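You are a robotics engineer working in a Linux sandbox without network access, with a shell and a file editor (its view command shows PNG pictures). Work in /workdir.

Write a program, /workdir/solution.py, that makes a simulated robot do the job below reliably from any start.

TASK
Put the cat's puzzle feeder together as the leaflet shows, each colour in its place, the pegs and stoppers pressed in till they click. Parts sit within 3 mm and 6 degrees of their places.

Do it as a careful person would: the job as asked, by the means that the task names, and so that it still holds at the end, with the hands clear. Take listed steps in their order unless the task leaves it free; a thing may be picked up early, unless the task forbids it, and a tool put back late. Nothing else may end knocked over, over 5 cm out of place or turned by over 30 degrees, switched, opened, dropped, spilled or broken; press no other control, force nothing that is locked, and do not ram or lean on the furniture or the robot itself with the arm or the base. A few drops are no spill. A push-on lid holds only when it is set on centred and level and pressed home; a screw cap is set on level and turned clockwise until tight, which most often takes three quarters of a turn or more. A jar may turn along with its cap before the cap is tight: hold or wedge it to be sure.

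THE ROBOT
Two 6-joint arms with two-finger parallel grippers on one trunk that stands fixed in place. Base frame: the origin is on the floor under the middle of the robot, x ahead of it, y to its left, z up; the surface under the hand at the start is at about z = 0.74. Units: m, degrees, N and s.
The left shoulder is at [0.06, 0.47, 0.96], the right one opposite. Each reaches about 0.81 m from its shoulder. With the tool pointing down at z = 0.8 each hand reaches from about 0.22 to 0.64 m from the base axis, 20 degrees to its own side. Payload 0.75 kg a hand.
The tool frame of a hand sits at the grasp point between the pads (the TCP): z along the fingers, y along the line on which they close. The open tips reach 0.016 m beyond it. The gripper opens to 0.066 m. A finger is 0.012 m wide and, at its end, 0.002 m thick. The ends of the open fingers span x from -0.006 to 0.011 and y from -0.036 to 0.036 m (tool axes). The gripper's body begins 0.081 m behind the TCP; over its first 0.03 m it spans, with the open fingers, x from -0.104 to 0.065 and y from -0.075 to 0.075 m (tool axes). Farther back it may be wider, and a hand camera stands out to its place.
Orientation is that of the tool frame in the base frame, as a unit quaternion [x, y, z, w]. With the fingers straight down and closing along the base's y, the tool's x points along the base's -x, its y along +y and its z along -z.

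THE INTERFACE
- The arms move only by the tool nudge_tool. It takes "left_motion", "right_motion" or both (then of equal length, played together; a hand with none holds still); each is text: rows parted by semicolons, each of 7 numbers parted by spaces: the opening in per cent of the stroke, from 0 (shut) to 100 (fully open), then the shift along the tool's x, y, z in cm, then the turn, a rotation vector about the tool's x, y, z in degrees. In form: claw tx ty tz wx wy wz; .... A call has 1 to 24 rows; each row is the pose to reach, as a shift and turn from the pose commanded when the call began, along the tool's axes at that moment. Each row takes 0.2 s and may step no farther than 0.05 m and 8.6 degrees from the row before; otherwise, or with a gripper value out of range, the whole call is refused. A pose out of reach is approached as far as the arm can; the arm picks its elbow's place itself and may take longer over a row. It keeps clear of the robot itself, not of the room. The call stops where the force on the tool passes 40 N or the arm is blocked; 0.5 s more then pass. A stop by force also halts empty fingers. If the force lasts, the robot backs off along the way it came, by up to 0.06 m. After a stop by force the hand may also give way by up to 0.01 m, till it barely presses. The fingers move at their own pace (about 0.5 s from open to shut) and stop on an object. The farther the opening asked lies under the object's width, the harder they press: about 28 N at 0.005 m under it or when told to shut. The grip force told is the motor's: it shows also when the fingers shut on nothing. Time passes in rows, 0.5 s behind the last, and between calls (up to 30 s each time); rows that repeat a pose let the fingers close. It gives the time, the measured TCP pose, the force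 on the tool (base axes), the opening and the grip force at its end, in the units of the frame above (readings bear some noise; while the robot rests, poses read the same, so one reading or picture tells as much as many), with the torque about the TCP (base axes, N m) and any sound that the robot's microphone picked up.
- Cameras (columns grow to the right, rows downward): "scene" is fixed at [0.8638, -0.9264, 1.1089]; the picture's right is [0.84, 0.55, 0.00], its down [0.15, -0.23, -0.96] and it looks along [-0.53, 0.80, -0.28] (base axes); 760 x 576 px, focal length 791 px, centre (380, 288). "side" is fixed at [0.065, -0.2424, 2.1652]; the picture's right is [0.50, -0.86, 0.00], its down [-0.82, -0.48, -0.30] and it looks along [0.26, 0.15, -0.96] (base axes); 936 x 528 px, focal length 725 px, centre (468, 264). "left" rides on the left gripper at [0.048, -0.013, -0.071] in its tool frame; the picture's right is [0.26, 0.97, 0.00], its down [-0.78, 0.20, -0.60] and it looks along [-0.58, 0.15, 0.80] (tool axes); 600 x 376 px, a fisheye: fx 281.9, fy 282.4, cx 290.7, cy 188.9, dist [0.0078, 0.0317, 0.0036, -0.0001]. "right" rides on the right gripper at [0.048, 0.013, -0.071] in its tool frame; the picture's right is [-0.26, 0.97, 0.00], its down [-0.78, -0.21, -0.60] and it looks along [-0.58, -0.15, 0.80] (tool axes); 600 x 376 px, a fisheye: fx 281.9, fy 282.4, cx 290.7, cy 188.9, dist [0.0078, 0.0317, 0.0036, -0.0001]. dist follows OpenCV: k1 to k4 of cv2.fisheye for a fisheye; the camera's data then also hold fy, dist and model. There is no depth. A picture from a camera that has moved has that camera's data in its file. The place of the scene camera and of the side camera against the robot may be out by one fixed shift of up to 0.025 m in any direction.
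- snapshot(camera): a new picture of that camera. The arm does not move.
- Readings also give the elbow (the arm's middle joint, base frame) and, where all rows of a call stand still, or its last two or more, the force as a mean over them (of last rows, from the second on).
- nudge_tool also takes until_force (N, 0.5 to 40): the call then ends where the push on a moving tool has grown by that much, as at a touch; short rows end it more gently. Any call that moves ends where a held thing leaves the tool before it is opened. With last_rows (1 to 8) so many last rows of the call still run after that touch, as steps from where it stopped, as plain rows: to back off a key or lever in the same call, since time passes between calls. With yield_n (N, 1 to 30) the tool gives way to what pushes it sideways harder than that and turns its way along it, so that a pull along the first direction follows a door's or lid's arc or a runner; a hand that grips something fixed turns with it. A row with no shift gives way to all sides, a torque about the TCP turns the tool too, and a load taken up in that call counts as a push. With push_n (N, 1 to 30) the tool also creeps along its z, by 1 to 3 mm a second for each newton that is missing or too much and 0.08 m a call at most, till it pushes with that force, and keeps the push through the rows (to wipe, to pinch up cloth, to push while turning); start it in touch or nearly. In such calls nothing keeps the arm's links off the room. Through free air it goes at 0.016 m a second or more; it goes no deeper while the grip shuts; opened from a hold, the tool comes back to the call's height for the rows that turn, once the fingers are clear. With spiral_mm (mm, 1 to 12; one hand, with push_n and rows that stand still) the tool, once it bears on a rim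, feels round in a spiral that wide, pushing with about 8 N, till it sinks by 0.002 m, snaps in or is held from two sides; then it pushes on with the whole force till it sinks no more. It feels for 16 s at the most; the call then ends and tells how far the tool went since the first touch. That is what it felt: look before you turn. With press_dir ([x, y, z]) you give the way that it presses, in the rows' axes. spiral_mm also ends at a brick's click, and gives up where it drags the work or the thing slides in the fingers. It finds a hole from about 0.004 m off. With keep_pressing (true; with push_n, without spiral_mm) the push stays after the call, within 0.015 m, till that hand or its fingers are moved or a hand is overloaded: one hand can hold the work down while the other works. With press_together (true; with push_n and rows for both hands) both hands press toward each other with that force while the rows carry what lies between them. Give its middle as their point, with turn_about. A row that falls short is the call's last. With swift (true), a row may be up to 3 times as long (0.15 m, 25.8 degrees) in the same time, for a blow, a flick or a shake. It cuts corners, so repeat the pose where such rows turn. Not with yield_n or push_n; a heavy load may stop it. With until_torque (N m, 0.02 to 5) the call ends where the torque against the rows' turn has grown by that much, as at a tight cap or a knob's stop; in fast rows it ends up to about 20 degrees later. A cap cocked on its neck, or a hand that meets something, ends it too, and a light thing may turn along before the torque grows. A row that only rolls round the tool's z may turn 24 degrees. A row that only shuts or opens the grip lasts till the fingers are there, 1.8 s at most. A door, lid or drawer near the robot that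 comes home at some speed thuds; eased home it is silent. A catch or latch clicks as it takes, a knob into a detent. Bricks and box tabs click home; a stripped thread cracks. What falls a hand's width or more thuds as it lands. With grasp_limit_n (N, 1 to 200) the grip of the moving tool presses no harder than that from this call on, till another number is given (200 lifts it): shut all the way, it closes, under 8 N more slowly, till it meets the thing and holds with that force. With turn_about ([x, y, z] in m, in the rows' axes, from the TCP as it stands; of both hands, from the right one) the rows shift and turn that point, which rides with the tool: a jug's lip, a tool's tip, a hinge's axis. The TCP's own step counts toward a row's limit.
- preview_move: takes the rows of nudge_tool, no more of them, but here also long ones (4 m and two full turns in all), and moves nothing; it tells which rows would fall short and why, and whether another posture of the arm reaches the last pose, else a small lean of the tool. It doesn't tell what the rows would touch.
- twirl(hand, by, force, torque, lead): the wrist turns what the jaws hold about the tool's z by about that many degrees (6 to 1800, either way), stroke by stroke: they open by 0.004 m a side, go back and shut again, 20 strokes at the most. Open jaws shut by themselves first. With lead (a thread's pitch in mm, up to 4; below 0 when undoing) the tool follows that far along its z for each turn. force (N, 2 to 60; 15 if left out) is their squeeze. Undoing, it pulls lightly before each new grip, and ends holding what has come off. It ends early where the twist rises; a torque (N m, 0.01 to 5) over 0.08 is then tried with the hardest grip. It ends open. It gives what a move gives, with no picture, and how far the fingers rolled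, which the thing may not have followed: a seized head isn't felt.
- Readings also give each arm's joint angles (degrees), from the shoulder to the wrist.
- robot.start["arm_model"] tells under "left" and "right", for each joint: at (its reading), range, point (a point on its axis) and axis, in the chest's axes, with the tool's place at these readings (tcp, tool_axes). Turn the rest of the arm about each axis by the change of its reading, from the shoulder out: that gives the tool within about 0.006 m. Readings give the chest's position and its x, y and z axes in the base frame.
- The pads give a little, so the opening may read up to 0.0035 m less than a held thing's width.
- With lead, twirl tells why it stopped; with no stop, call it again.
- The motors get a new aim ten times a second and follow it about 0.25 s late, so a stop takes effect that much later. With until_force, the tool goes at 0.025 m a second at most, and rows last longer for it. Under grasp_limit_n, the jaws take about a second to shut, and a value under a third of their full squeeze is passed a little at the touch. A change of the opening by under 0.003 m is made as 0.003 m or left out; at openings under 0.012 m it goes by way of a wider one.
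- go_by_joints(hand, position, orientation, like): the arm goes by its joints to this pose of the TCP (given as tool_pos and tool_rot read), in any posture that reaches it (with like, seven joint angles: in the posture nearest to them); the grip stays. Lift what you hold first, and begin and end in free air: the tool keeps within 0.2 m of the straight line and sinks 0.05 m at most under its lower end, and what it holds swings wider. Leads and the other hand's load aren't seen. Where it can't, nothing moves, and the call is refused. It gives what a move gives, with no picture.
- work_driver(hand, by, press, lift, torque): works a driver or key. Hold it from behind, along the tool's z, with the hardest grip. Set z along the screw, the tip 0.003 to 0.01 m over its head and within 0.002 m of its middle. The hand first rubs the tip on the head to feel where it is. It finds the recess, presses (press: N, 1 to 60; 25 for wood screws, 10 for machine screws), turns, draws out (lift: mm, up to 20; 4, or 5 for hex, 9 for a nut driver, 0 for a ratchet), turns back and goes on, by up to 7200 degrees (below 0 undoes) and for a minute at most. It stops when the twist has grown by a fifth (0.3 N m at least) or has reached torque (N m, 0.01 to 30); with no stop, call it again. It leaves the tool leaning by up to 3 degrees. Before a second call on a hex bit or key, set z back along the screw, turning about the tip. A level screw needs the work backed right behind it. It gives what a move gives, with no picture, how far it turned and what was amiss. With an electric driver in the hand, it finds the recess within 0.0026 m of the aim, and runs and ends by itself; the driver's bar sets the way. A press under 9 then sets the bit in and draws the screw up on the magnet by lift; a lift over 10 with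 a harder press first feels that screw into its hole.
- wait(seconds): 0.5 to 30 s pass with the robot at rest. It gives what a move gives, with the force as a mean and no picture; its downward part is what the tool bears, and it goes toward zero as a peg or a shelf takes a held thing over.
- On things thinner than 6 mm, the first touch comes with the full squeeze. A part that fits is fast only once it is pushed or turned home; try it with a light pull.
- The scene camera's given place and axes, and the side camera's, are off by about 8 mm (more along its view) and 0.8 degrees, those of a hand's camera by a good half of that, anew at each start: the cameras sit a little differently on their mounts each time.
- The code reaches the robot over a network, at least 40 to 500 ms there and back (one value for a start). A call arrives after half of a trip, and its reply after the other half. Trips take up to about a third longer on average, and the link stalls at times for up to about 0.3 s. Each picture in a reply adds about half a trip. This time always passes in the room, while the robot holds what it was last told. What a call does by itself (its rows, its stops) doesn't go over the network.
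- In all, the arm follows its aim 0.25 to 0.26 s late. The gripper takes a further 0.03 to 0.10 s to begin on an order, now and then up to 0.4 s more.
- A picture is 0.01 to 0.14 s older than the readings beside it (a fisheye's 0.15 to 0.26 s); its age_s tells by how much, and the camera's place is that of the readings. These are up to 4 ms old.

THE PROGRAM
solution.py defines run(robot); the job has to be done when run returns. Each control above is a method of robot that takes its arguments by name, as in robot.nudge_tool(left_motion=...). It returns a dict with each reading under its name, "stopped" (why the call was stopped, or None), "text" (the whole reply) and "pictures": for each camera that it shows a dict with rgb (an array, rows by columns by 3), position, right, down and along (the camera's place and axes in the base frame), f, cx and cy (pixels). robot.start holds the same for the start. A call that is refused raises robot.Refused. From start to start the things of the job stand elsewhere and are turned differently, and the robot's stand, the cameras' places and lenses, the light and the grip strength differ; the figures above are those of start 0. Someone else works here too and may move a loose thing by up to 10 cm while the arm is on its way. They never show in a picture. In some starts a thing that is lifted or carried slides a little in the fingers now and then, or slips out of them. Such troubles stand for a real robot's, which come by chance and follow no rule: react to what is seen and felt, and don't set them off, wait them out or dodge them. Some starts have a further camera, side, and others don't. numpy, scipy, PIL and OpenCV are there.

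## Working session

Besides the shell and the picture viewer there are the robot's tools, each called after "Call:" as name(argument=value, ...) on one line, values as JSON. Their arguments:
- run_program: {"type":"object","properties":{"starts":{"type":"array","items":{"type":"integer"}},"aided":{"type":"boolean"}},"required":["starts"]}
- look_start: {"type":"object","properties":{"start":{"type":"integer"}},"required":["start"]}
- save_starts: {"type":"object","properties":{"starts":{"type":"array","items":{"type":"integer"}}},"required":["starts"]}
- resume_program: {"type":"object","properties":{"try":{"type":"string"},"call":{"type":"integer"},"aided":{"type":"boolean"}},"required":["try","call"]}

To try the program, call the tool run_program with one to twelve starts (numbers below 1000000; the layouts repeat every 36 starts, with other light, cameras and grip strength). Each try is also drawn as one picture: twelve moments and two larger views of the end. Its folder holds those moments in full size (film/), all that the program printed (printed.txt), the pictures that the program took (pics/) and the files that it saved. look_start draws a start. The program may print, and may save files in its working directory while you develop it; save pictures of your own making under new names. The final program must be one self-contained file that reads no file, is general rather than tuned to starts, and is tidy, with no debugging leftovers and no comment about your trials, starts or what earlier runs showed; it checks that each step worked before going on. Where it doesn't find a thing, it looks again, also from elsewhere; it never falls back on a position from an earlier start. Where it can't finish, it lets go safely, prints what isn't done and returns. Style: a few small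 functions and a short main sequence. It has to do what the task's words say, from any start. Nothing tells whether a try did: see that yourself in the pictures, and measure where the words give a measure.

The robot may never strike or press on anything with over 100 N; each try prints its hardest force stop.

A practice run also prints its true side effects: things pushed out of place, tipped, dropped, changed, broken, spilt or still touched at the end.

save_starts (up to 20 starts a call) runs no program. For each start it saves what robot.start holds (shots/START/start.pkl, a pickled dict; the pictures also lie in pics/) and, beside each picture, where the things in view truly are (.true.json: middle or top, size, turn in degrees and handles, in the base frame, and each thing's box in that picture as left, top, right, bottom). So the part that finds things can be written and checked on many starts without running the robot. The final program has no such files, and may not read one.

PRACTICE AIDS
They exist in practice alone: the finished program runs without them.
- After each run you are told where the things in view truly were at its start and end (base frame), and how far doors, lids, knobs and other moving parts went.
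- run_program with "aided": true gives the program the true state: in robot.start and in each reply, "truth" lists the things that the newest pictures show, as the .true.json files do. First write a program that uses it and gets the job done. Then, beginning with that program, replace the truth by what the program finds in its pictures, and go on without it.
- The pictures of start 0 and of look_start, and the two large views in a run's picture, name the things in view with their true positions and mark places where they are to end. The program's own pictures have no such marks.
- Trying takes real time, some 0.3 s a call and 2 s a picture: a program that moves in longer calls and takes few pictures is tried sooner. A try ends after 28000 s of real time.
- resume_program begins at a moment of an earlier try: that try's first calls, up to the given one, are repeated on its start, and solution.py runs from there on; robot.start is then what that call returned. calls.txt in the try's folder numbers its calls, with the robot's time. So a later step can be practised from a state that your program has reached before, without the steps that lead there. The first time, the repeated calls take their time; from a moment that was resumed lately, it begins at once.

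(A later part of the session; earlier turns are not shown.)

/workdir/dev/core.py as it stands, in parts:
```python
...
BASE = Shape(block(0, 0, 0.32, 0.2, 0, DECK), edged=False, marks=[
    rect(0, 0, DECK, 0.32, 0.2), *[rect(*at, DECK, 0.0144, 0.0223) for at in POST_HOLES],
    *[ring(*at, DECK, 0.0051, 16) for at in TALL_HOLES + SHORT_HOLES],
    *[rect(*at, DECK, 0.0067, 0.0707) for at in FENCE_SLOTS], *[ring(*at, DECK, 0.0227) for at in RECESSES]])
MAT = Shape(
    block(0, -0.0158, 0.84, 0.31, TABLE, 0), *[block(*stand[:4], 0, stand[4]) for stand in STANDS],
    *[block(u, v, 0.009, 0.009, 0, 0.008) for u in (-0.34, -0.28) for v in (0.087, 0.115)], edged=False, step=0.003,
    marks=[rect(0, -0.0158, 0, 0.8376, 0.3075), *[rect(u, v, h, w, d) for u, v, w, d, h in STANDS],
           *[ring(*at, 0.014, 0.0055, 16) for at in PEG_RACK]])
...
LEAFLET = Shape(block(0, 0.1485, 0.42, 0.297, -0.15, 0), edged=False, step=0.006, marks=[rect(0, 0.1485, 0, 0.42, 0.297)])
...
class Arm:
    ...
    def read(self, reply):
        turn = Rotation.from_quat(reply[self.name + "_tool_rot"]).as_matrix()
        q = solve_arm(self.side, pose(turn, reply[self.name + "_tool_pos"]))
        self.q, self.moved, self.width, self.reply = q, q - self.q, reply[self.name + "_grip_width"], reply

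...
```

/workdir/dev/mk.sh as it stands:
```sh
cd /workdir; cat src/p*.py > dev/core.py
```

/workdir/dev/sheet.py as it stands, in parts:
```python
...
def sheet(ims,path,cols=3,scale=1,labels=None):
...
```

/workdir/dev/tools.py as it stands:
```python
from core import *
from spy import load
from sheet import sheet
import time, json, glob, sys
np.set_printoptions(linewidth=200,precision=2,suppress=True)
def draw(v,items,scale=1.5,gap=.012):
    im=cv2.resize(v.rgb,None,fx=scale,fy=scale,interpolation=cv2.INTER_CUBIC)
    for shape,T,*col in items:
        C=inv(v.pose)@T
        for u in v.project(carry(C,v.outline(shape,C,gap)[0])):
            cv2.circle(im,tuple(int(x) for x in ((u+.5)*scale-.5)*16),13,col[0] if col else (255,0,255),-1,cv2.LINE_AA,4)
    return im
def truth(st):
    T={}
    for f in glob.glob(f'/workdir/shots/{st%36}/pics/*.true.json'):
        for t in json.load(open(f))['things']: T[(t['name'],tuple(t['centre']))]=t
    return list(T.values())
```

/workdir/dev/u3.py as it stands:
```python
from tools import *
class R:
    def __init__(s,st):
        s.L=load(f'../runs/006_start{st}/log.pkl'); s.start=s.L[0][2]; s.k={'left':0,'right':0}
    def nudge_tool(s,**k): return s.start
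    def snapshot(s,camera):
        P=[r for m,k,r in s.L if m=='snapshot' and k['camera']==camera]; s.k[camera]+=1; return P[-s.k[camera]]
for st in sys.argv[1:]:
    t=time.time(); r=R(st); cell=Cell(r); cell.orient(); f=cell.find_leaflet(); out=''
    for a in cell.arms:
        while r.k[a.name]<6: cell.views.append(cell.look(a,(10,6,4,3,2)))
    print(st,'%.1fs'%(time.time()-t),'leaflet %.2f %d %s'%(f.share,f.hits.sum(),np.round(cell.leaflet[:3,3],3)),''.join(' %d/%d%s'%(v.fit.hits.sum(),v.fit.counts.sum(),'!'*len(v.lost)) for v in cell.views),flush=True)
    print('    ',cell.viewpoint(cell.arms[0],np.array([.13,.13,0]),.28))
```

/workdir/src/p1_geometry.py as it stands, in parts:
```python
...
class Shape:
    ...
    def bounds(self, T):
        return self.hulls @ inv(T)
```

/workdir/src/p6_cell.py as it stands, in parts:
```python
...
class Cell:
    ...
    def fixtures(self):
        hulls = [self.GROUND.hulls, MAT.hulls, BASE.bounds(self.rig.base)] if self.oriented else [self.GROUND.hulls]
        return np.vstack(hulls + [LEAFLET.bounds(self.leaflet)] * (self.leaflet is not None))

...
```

```bash
cd /workdir/src; python - <<'E'
s=open('p6_cell.py').read()
s=s.replace('''        return np.vstack(hulls + [LEAFLET.bounds(self.leaflet)] * (self.leaflet is not None))''','''        return np.vstack(hulls + ([] if self.leaflet is None else [LEAFLET.bounds(self.leaflet)]))''')
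open('p6_cell.py','w').write(s)
E
sh ../dev/mk.sh; cd ../dev; wc -l ../src/*;export OMP_NUM_THREADS=1 OPENBLAS_NUM_THREADS=1; python u3.py 36 37 39 41 51 52 2>&1 | tail -20 & python u3.py 58 60 64 66 71 56 2>&1 | tail -20; wait
```

```text
  169 ../src/p1_geometry.py
  104 ../src/p2_models.py
  159 ../src/p3_vision.py
  118 ../src/p4_arm.py
   97 ../src/p5_plan.py
  118 ../src/p6_cell.py
  765 total
58 2.9s leaflet 0.97 143 [-0.09  0.18 -0.01]  500/536 359/388 581/599 252/265 229/242 388/408 421/436 334/382 195/221 70/87 104/163 153/169
     (np.float64(0.37570285552571203), array([ 0.54,  0.74,  0.81, -0.06,  1.5 ,  0.55]))
60 3.0s leaflet 0.97 146 [ 0.03  0.22 -0.01]  514/572 381/441 243/541! 86/225! 65/243!! 46/357!! 129/440! 218/310 159/191 47/68 69/138 122/168
     (np.float64(0.42567655433637613), array([ 0.62,  0.55,  1.19, -0.15,  1.17,  0.58]))
64 3.0s leaflet 0.88 137 [0.08 0.17 0.  ]  487/545 291/384 317/418 220/237 143/230 159/309 368/452 127/289 51/173!! 20/84! 54/122 12/139!
     (np.float64(0.2870346102102028), array([ 0.55,  0.69,  0.92, -0.08,  1.46,  0.61]))
66 2.8s leaflet 0.97 153 [-0.01  0.18 -0.01]  449/469 427/438 583/603 347/356 264/284 294/311 314/324 492/513 353/360 219/236 173/185 208/220
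     (np.float64(0.6598716757602061), array([ 0.6 ,  0.81,  0.72, -0.12,  1.39,  0.37]))
71 3.0s leaflet 0.96 135 [-0.08  0.21 -0.01]  431/459 503/570 308/414 162/239 178/203 180/227 259/292 372/482 222/274! 156/238 149/260 261/330
     (np.float64(0.5670716762825408), array([ 0.66,  0.75,  0.83, -0.14,  1.32,  0.41]))
56 3.0s leaflet 0.93 136 [0.01 0.22 0.  ]  555/574 294/316 485/504 136/163 121/133 359/376 530/537 195/211 116/128 1/1 55/82 65/80
     (np.float64(0.2193439099637146), array([ 0.5 ,  0.48,  1.28, -0.08,  1.35,  0.48]))
36 3.1s leaflet 0.92 129 [ 0.15  0.21 -0.01]  533/551 430/462 388/470 153/190 155/193 325/340 440/463 282/326 178/218 45/69 104/181 160/196
     (np.float64(0.40745719681902), array([ 0.54,  0.75,  0.77, -0.03,  1.6 ,  0.61]))
37 3.1s leaflet 0.97 149 [ 0.03  0.22 -0.01]  495/511 484/489 497/515 194/201 158/167 274/285 368/378 437/455 242/248 86/93 207/231 210/230
     (np.float64(0.3998447480411383), array([ 0.71,  0.54,  1.18, -0.2 ,  1.21,  0.75]))
39 3.1s leaflet 0.97 148 [ 0.01  0.21 -0.01]  515/571 393/479 372/446 250/257 145/155 196/246 260/342 269/377 215/230 98/129 141/204 201/265
     (np.float64(0.5390498895945699), array([ 0.68,  0.68,  0.97, -0.1 ,  1.27,  0.39]))
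41 2.8s leaflet 0.97 143 [-0.05  0.2  -0.01]  466/488 394/419 552/571 279/292 225/234 357/368 422/438 385/421 244/245 79/80 128/141 164/174
     (np.float64(0.374662888974068), array([ 0.53,  0.73,  0.84, -0.08,  1.51,  0.56]))
51 2.8s leaflet 0.96 137 [ 0.    0.21 -0.01]  427/460 400/448 515/540 325/331 272/281 289/305 317/327 395/455 300/323 167/196 165/193 169/197
     (np.float64(0.539234578616223), array([ 0.58,  0.7 ,  0.91, -0.08,  1.27,  0.33]))
52 2.8s leaflet 0.93 141 [-0.03  0.2  -0.01]  531/560 479/487 494/510 192/196 187/195 342/350 453/475 321/347 252/255 76/94 142/174 167/192
     (np.float64(0.38833915071154956), array([ 0.53,  0.72,  0.83, -0.07,  1.54,  0.48]))
```

```bash
cd /workdir/dev; cat >> u3.py <<'E'
sheet([draw(v,[(BASE,cell.rig.base),(MAT,np.eye(4),(0,255,255)),(LEAFLET,cell.leaflet,(0,255,0))],1.5) for v in cell.views[:4]],'../pics/a.png',2)
E
python u3.py 58 60
```

```text
58 2.7s leaflet 0.97 143 [-0.09  0.18 -0.01]  500/536 359/388 581/599 252/265 229/242 388/408 421/436 334/382 195/221 70/87 104/163 153/169
     (np.float64(0.37570285552571203), array([ 0.54,  0.74,  0.81, -0.06,  1.5 ,  0.55]))
60 2.8s leaflet 0.97 146 [ 0.03  0.22 -0.01]  514/572 381/441 243/541! 86/225! 65/243!! 46/357!! 129/440! 218/310 159/191 47/68 69/138 122/168
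     (np.float64(0.42567655433637613), array([ 0.62,  0.55,  1.19, -0.15,  1.17,  0.58]))
```

View /workdir/pics/a.png

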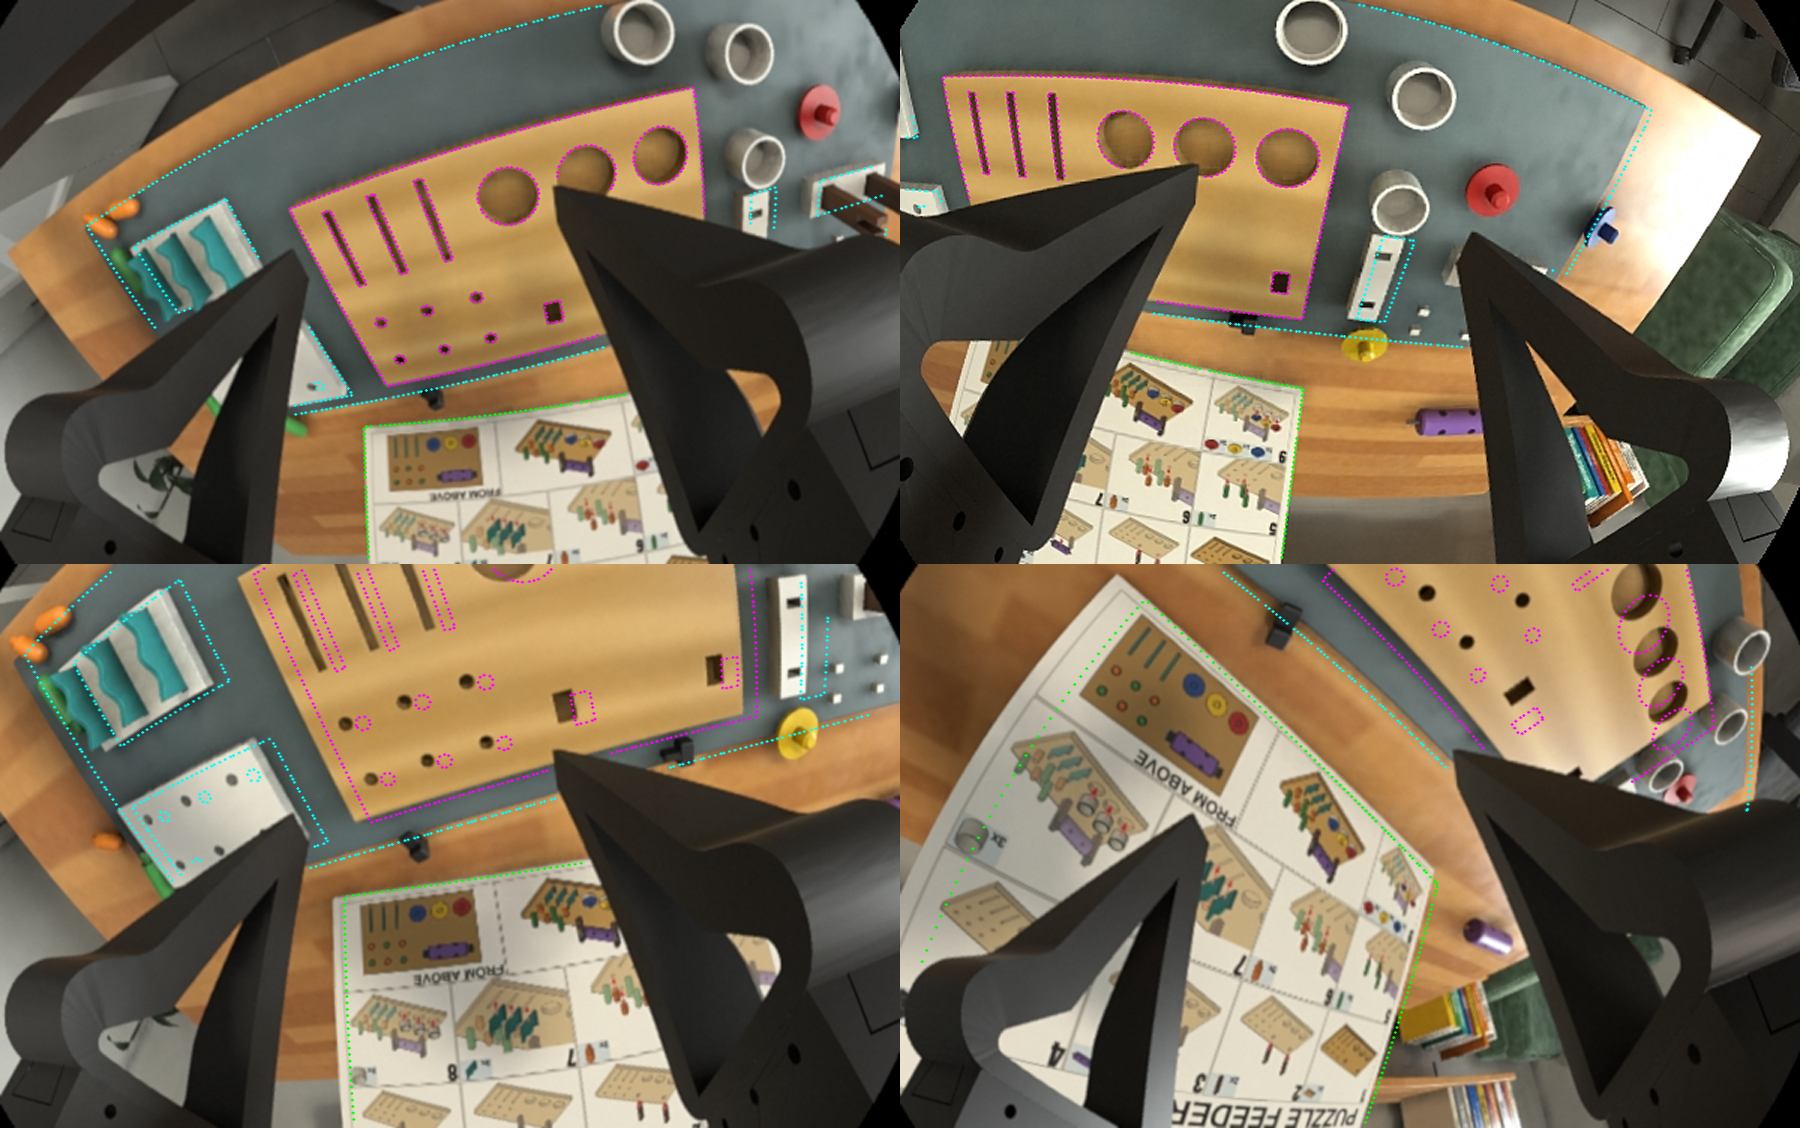

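```bash
cd /workdir; ls; ls src dev runs; wc -l src/*.py
```

```text
dev
mont.py
pics
runs
shots
solution.py
src
start0
dev:
D.pkl
D2.pkl
__pycache__
ba.py
cal.pkl
core.py
fake.py
kin.py
mk.sh
probe6.py
probe7.py
s1.py
s2.py
s3.py
s4.py
s5.py
s6.py
s7.py
s8.py
s9.py
sheet.py
spy.py
t1.py
t2.py
t3.py
t4.py
t5.py
t6.py
t7.py
t8.py
t9.py
tools.py
u1.py
u2.py
u3.py
vis.py

runs:
003_start0
004_start0
004_start16
004_start24
004_start3
005_start17
005_start24
005_start25
005_start3
005_start33
005_start8
006_start36
006_start37
006_start39
006_start41
006_start51
006_start52
006_start56
006_start58
006_start60
006_start64
006_start66
006_start71

src:
p1_geometry.py
p2_models.py
p3_vision.py
p4_arm.py
p5_plan.py
p6_cell.py
  169 src/p1_geometry.py
  104 src/p2_models.py
  159 src/p3_vision.py
  118 src/p4_arm.py
   97 src/p5_plan.py
  118 src/p6_cell.py
  765 total
```

```bash
cd /workdir; cat src/p1_geometry.py src/p2_models.py
```

```text
"""Puts the cat's puzzle feeder together.

The hand cameras match outlines of the base, the mat and the parts against each picture. That gives
the places of the parts and keeps a calibration of both arms up to date. A planner picks grasps that
clear the scene, with a put-down or a hand-over where one grasp can't do. Poses are 4 x 4 matrices in
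the mat's frame (z = 0 on its top) unless a name says otherwise.
"""
from dataclasses import dataclass, field
from itertools import product

import cv2
import numpy as np
from scipy.spatial import ConvexHull
from scipy.spatial.transform import Rotation

cv2.setNumThreads(1)
RNG = np.random.default_rng(0)
DEG = np.pi / 180
X, Y, Z = np.eye(3)


class Trouble(Exception):
    """A step did not work out."""


# ---------------------------------------------------------------- geometry

def pose(turn=np.eye(3), place=(0, 0, 0)):
    turn, place = np.asarray(turn), np.asarray(place)
    out = np.zeros(np.broadcast_shapes(turn.shape[:-2], place.shape[:-1]) + (4, 4))
    out[..., :3, :3], out[..., :3, 3], out[..., 3, 3] = turn, place, 1
    return out


def shift(place):
    return pose(place=place)


def spin(axis, angle):
    """The turn about the x, y or z axis (0, 1, 2)."""
    out, i, j = shift(np.zeros(np.shape(angle) + (3,))), (axis + 1) % 3, (axis + 2) % 3
    out[..., i, i] = out[..., j, j] = np.cos(angle)
    out[..., j, i], out[..., i, j] = np.sin(angle), -np.sin(angle)
    return out


def flat_pose(x, y, yaw, z=0.0):
    return shift(np.stack(np.broadcast_arrays(x, y, z), -1)) @ spin(2, yaw)


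def planar(T):
    return T[0, 3], T[1, 3], np.arctan2(T[1, 0], T[0, 0])


def inv(T):
    back = np.swapaxes(T[..., :3, :3], -1, -2)
    return pose(back, -(back @ T[..., :3, 3:])[..., 0])


def twist(x):
    x = np.array(x, float)
    return pose(Rotation.from_rotvec(x[..., 3:]).as_matrix(), x[..., :3])


def untwist(T):
    return np.concatenate([T[..., :3, 3], Rotation.from_matrix(T[..., :3, :3]).as_rotvec()], -1)


def carry(T, points):
    return points @ np.swapaxes(T[..., :3, :3], -1, -2) + T[..., None, :3, 3]


def norm(v):
    return np.linalg.norm(v, axis=-1)


def unit(v):
    return v / np.maximum(norm(v), 1e-12)[..., None]


def grid(*axes):
    return np.stack(np.meshgrid(*axes, indexing="ij"), -1).reshape(-1, len(axes))


def ring(x, y, z, radius, n=32):
    angle = np.arange(n) * 2 * np.pi / n
    return np.c_[x + radius * np.cos(angle), y + radius * np.sin(angle), np.full(n, z)]


def rect(x, y, z, width, depth):
    return np.array([[x + i * width / 2, y + j * depth / 2, z] for i, j in ((-1, -1), (1, -1), (1, 1), (-1, 1))])


def block(x, y, width, depth, low, high):
    return np.vstack([rect(x, y, low, width, depth), rect(x, y, high, width, depth)])


def lathe(*profile):
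    return np.vstack([ring(0, 0, z, radius * 1.003) for radius, z in profile])


def faces(points):
    return np.unique(ConvexHull(points).equations.round(6), axis=0)


def outside(planes, points):
    """How far each point lies outside each convex body: (bodies, points)."""
    return (planes[..., :3] @ points.T + planes[..., 3:]).max(-2)


def hidden(eye, points, planes, grow=0.0):
    """Which points lie behind any of the convex bodies, seen from the eye."""
    near = planes[..., :3] @ eye[:, None] + planes[..., 3:] - grow
    far = planes[..., :3] @ points.T + planes[..., 3:] - grow
    cross = near / (near - far + 1e-12)
    enter, leave = np.where(near >= far, cross, 0).max(-2), np.where(near < far, cross, 1).min(-2)
    return (np.maximum(enter, 0) < np.minimum(leave, 1)).any(0)


def creases(points):
    """The edges of a convex body: both ends and the normals of both faces."""
    hull = ConvexHull(points)
    normal = hull.equations[:, :3]
    return [(points[corner[k - 1]], points[corner[k - 2]], normal[i], normal[j])
            for i, corner in enumerate(hull.simplices) for k, j in enumerate(hull.neighbors[i])
            if i < j and normal[i] @ normal[j] < 0.99999]


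class Shape:
    """A body made of convex pieces, with sampled edges. Marks are loops drawn on faces that look up."""
    SIDES = np.vstack([ring(0, 0, 0, 1, 12), Z, -Z])

    def __init__(self, *pieces, marks=(), edged=True, step=0.0015):
        self.corners = np.vstack(pieces)
        self.middle = (self.corners.min(0) + self.corners.max(0)) / 2
        self.radius = norm(self.corners - self.middle).max()
        self.hulls = np.array([np.c_[self.SIDES, -(piece @ self.SIDES.T).max(0)] for piece in pieces])
        self.pieces = [faces(piece)[None] for piece in pieces if edged]
        edges = [edge for piece in pieces if edged for edge in creases(piece)]
        edges += [(a, b, Z, Z) for loop in marks for a, b in zip(loop, np.roll(loop, -1, 0))]
        a, b, left, right = map(np.array, zip(*edges))
        count = np.ceil(norm(b - a) / step).astype(int)
        i = np.repeat(np.arange(len(a)), count)
        along = (np.concatenate([np.arange(n) for n in count]) + 0.5) / count[i]
        points = a[i] + along[:, None] * (b - a)[i]
        mark = (left == right).all(1)[i]
        keep = np.ones(len(i), bool)
        for piece, sign in product(self.pieces, (1, -1)):
            keep &= mark | (outside(piece, points + sign * 1e-4 * unit(left - right)[i])[0] > -1e-6)
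        i = i[keep]
        self.points, self.along, self.left, self.right = points[keep], unit(b - a)[i], left[i], right[i]
        self.length = (norm(b - a) / count)[i]
        self.sharp = mark[keep] | ((self.left * self.right).sum(1) < 0.6)

    def outline(self, eye, gap):
        """Edge points seen from the eye, about gap radians apart: places, directions, outward normals."""
        sight = eye - self.points
        left, right = (sight * self.left).sum(1) > 0, (sight * self.right).sum(1) > 0
        i = np.flatnonzero((left != right) | (left & self.sharp))
        run = np.cumsum(self.length[i] * norm(np.cross(sight[i], self.along[i])) / norm(sight[i]) ** 2)
        i = i[np.diff(run // gap, prepend=-1) > 0]
        for piece in self.pieces:
            i = i[~hidden(eye, self.points[i], piece, -2e-4)]
        return self.points[i], self.along[i], unit(self.left[i] + self.right[i]) * (left != right)[i, None]

    def bounds(self, T):
        return self.hulls @ inv(T)


# ---------------------------------------------------------------- the kit

TABLE, DECK, MAT_HEIGHT = -0.012, 0.022, 0.752
POST_HOLES = [(-0.135, 0.06), (-0.015, 0.06)]
TALL_HOLES = [(0.045, 0.07), (0.133, 0.07), (0.089, 0.024)]
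SHORT_HOLES = [(0.089, 0.07), (0.045, 0.024), (0.133, 0.024)]
FENCE_SLOTS = [(0.056, -0.052), (0.094, -0.052), (0.132, -0.052)]
RECESSES = [(-0.125, -0.054), (-0.064, -0.054), (-0.003, -0.054)]
PEG_RACK = [(u, v) for u in (0.245, 0.3, 0.355) for v in (0.032, 0.088)]
STOPPER_RACK = [(-0.218, 0.022), (-0.218, 0.078)]
STANDS = [(0.3, 0.06, 0.17, 0.1, 0.014), (0.29, -0.085, 0.13, 0.084, 0.012), (-0.335, 0.025, 0.1, 0.036, 0.016),
          (-0.218, 0.05, 0.028, 0.096, 0.015)]

BASE = Shape(block(0, 0, 0.32, 0.2, 0, DECK), edged=False, marks=[
    rect(0, 0, DECK, 0.32, 0.2), *[rect(*at, DECK, 0.0144, 0.0223) for at in POST_HOLES],
    *[ring(*at, DECK, 0.0051, 16) for at in TALL_HOLES + SHORT_HOLES],
    *[rect(*at, DECK, 0.0067, 0.0707) for at in FENCE_SLOTS], *[ring(*at, DECK, 0.0227) for at in RECESSES]])
MAT = Shape(
    block(0, -0.0158, 0.84, 0.31, TABLE, 0), *[block(*stand[:4], 0, stand[4]) for stand in STANDS],
    *[block(u, v, 0.009, 0.009, 0, 0.008) for u in (-0.34, -0.28) for v in (0.087, 0.115)], edged=False, step=0.003,
    marks=[rect(0, -0.0158, 0, 0.8376, 0.3075), *[rect(u, v, h, w, d) for u, v, w, d, h in STANDS],
           *[ring(*at, 0.014, 0.0055, 16) for at in PEG_RACK]])
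SHEET = np.array([[-0.21, 0, 0], [0.21, 0, 0], [0.21, 0.1485, 0.2572], [-0.21, 0.1485, 0.2572]]) + (TABLE + 0.005) * Z
LEAFLET = Shape(block(0, 0.1485, 0.42, 0.297, -0.15, 0), edged=False, step=0.006, marks=[rect(0, 0.1485, 0, 0.42, 0.297)])
LEAN = shift((TABLE + 0.005) * Z) @ spin(0, 60 * DEG)


def peg(height):
    head = [(0.009 * np.cos(a), height - 0.009 + 0.009 * np.sin(a)) for a in np.radians([0, 22, 45, 67, 85])]
    return Shape(lathe((0.009, 0), *head), lathe((0.0049, 0.001), (0.0049, -0.011), (0.003, -0.013)))


def fence():
    y = np.array([-0.035, -0.031, -0.0215, -0.0135, -0.004, 0.004, 0.0135, 0.0215, 0.031, 0.035])
    top = 0.0368 + 0.0036 * np.cos(y * 2 * np.pi / 0.035)
    return Shape(*[np.array([(x, y[k], z) for x in (-0.003, 0.003) for k in piece for z in (0, top[k])])
                   for piece in ((0, 1, 2), (2, 3), (3, 4, 5, 6), (6, 7), (7, 8, 9))])


POST = Shape(block(0, 0, 0.0138, 0.0218, 0, 0.0615), *[block(0, y, 0.0138, 0.0073, 0.0615, 0.085) for y in (-0.00725, 0.00725)])
DRUM = Shape(lathe((0.0162, -0.05), (0.019, -0.0472), (0.019, 0.0472), (0.0162, 0.05)), lathe((0.002, -0.069), (0.002, 0.069)))
STOPPER = Shape(block(0, 0, 0.0136, 0.0214, 0, 0.012), block(0, 0, 0.0128, 0.0063, -0.014, 0.001))
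TALL, SHORT, FENCE = peg(0.052), peg(0.03), fence()
WELL = Shape(lathe((0.022, 0), (0.022, 0.03)), marks=[ring(0, 0, 0.03, 0.0192)])
COVER = Shape(lathe((0.024, 0.007), (0.024, 0.0105)), lathe((0.0077, 0.01), (0.0077, 0.026), (0.005, 0.029)),
              lathe((0.018, 0), (0.018, 0.008)))


# ---------------------------------------------------------------- the arms

TIP = np.array([0.0035, 0, 0.0155])
STROKE = 0.066
LIMITS = np.radians([[-170, -98, 16, -168, 12, -168], [170, 66, 170, 168, 119, 168]])
MOUNTS = {1: pose(Rotation.from_quat([0.24892, 0.19166, -0.57908, -0.75231]).as_matrix(), [0.048, -0.013, -0.071]),
          -1: pose(Rotation.from_quat([0.19166, 0.24892, -0.75231, -0.57908]).as_matrix(), [0.048, 0.013, -0.071])}
UPPER_ARM, FOREARM, HAND = np.array([0.06, 0, 0.3]), 0.3, 0.1997
FINGER = [np.array([(-0.0013, 0, 0.0155), (0.0084, 0, 0.0155), (-0.0013, 0.0023, 0.0155), (0.0084, 0.0023, 0.0155),
                    (-0.027, 0.007, -0.056), (-0.027, 0.02, -0.056), (0.0195, 0.0055, -0.04), (0.0205, 0.0285, -0.044),
                    (0, 0.03, -0.06)]),
          np.vstack([ring(0.0205, -0.054, y, 0.0095, 12)[:, [0, 2, 1]] for y in (0.006, 0.029)]),
          block(-0.0025, 0.018, 0.049, 0.024, -0.085, -0.06)]
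FINGER_FACETS = [np.linspace(corners, np.roll(corners, -1, 0), 12, axis=1).reshape(-1, 3)
                 for piece in FINGER for corners in piece[ConvexHull(piece).simplices]]
FINGER_EDGES = [((-0.0013, 0, 0.0155), (0.0084, 0, 0.0155), 4), ((-0.0013, 0, 0.0155), (-0.025, 0.0065, -0.05), 30),
                ((0.0084, 0.0023, 0.0155), (0.0165, 0.02, -0.025), 22)]


class OpenFingers:
    """The edges of the open fingers that the hand's own camera sees."""

    @staticmethod
    def outline(*_):
        points = np.vstack([np.linspace(a, b, n + 2)[1:-1] for a, b, n in FINGER_EDGES]) + 0.03295 * Y
        along = np.vstack([np.tile(unit(np.subtract(b, a)), (n, 1)) for a, b, n in FINGER_EDGES])
        points, along = (np.vstack([a, a * [1, -1, 1]]) for a in (points, along))
        return points, along, 0 * along


def links(side, q):
    """The elbow's and the tool's pose in the robot's frame; side is 1 for the left arm, -1 for the right."""
    q = np.moveaxis(q, -1, 0)
    elbow = shift([0.06, 0.47 * side, 0.96]) @ spin(2, -side * q[0]) @ spin(1, q[1]) @ shift(UPPER_ARM) @ spin(1, q[2])
    wrist = elbow @ shift(FOREARM * Z) @ spin(2, -side * q[3]) @ spin(1, q[4]) @ spin(2, -side * q[5])
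    return elbow, wrist @ shift(HAND * Z)


def solve_arm(side, tool):
    """The joint angles for tool poses in the robot's frame; out of reach the elbow comes out straight."""
    wrist = tool[..., :3, 3] - HAND * tool[..., :3, 2] - [0.06, 0.47 * side, 0.96]
    upper, kink = norm(UPPER_ARM), np.arctan2(UPPER_ARM[0], UPPER_ARM[2])
    bend = np.arccos(np.clip((norm(wrist) ** 2 - upper ** 2 - FOREARM ** 2) / (2 * upper * FOREARM), -1, 1))
    waist = np.arctan2(wrist[..., 1], wrist[..., 0])
    shoulder = (np.arctan2(norm(wrist[..., :2]), wrist[..., 2]) - kink
                - np.arctan2(FOREARM * np.sin(bend), upper + FOREARM * np.cos(bend)))
    rest = spin(1, -shoulder - bend - kink) @ spin(2, -waist) @ tool
    return np.stack([-side * waist, shoulder, bend + kink, -side * np.arctan2(rest[..., 1, 2], rest[..., 0, 2]),
                     np.arccos(np.clip(rest[..., 2, 2], -1, 1)), -side * np.arctan2(rest[..., 2, 1], -rest[..., 2, 0])], -1)


def aim(place, heading, lean=0, roll=0):
    """A tool pose that points down and leans toward the heading (degrees), where its camera looks unless rolled."""
    return shift(place) @ spin(2, heading * DEG) @ spin(1, np.pi - lean * DEG) @ spin(2, roll * DEG)
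```

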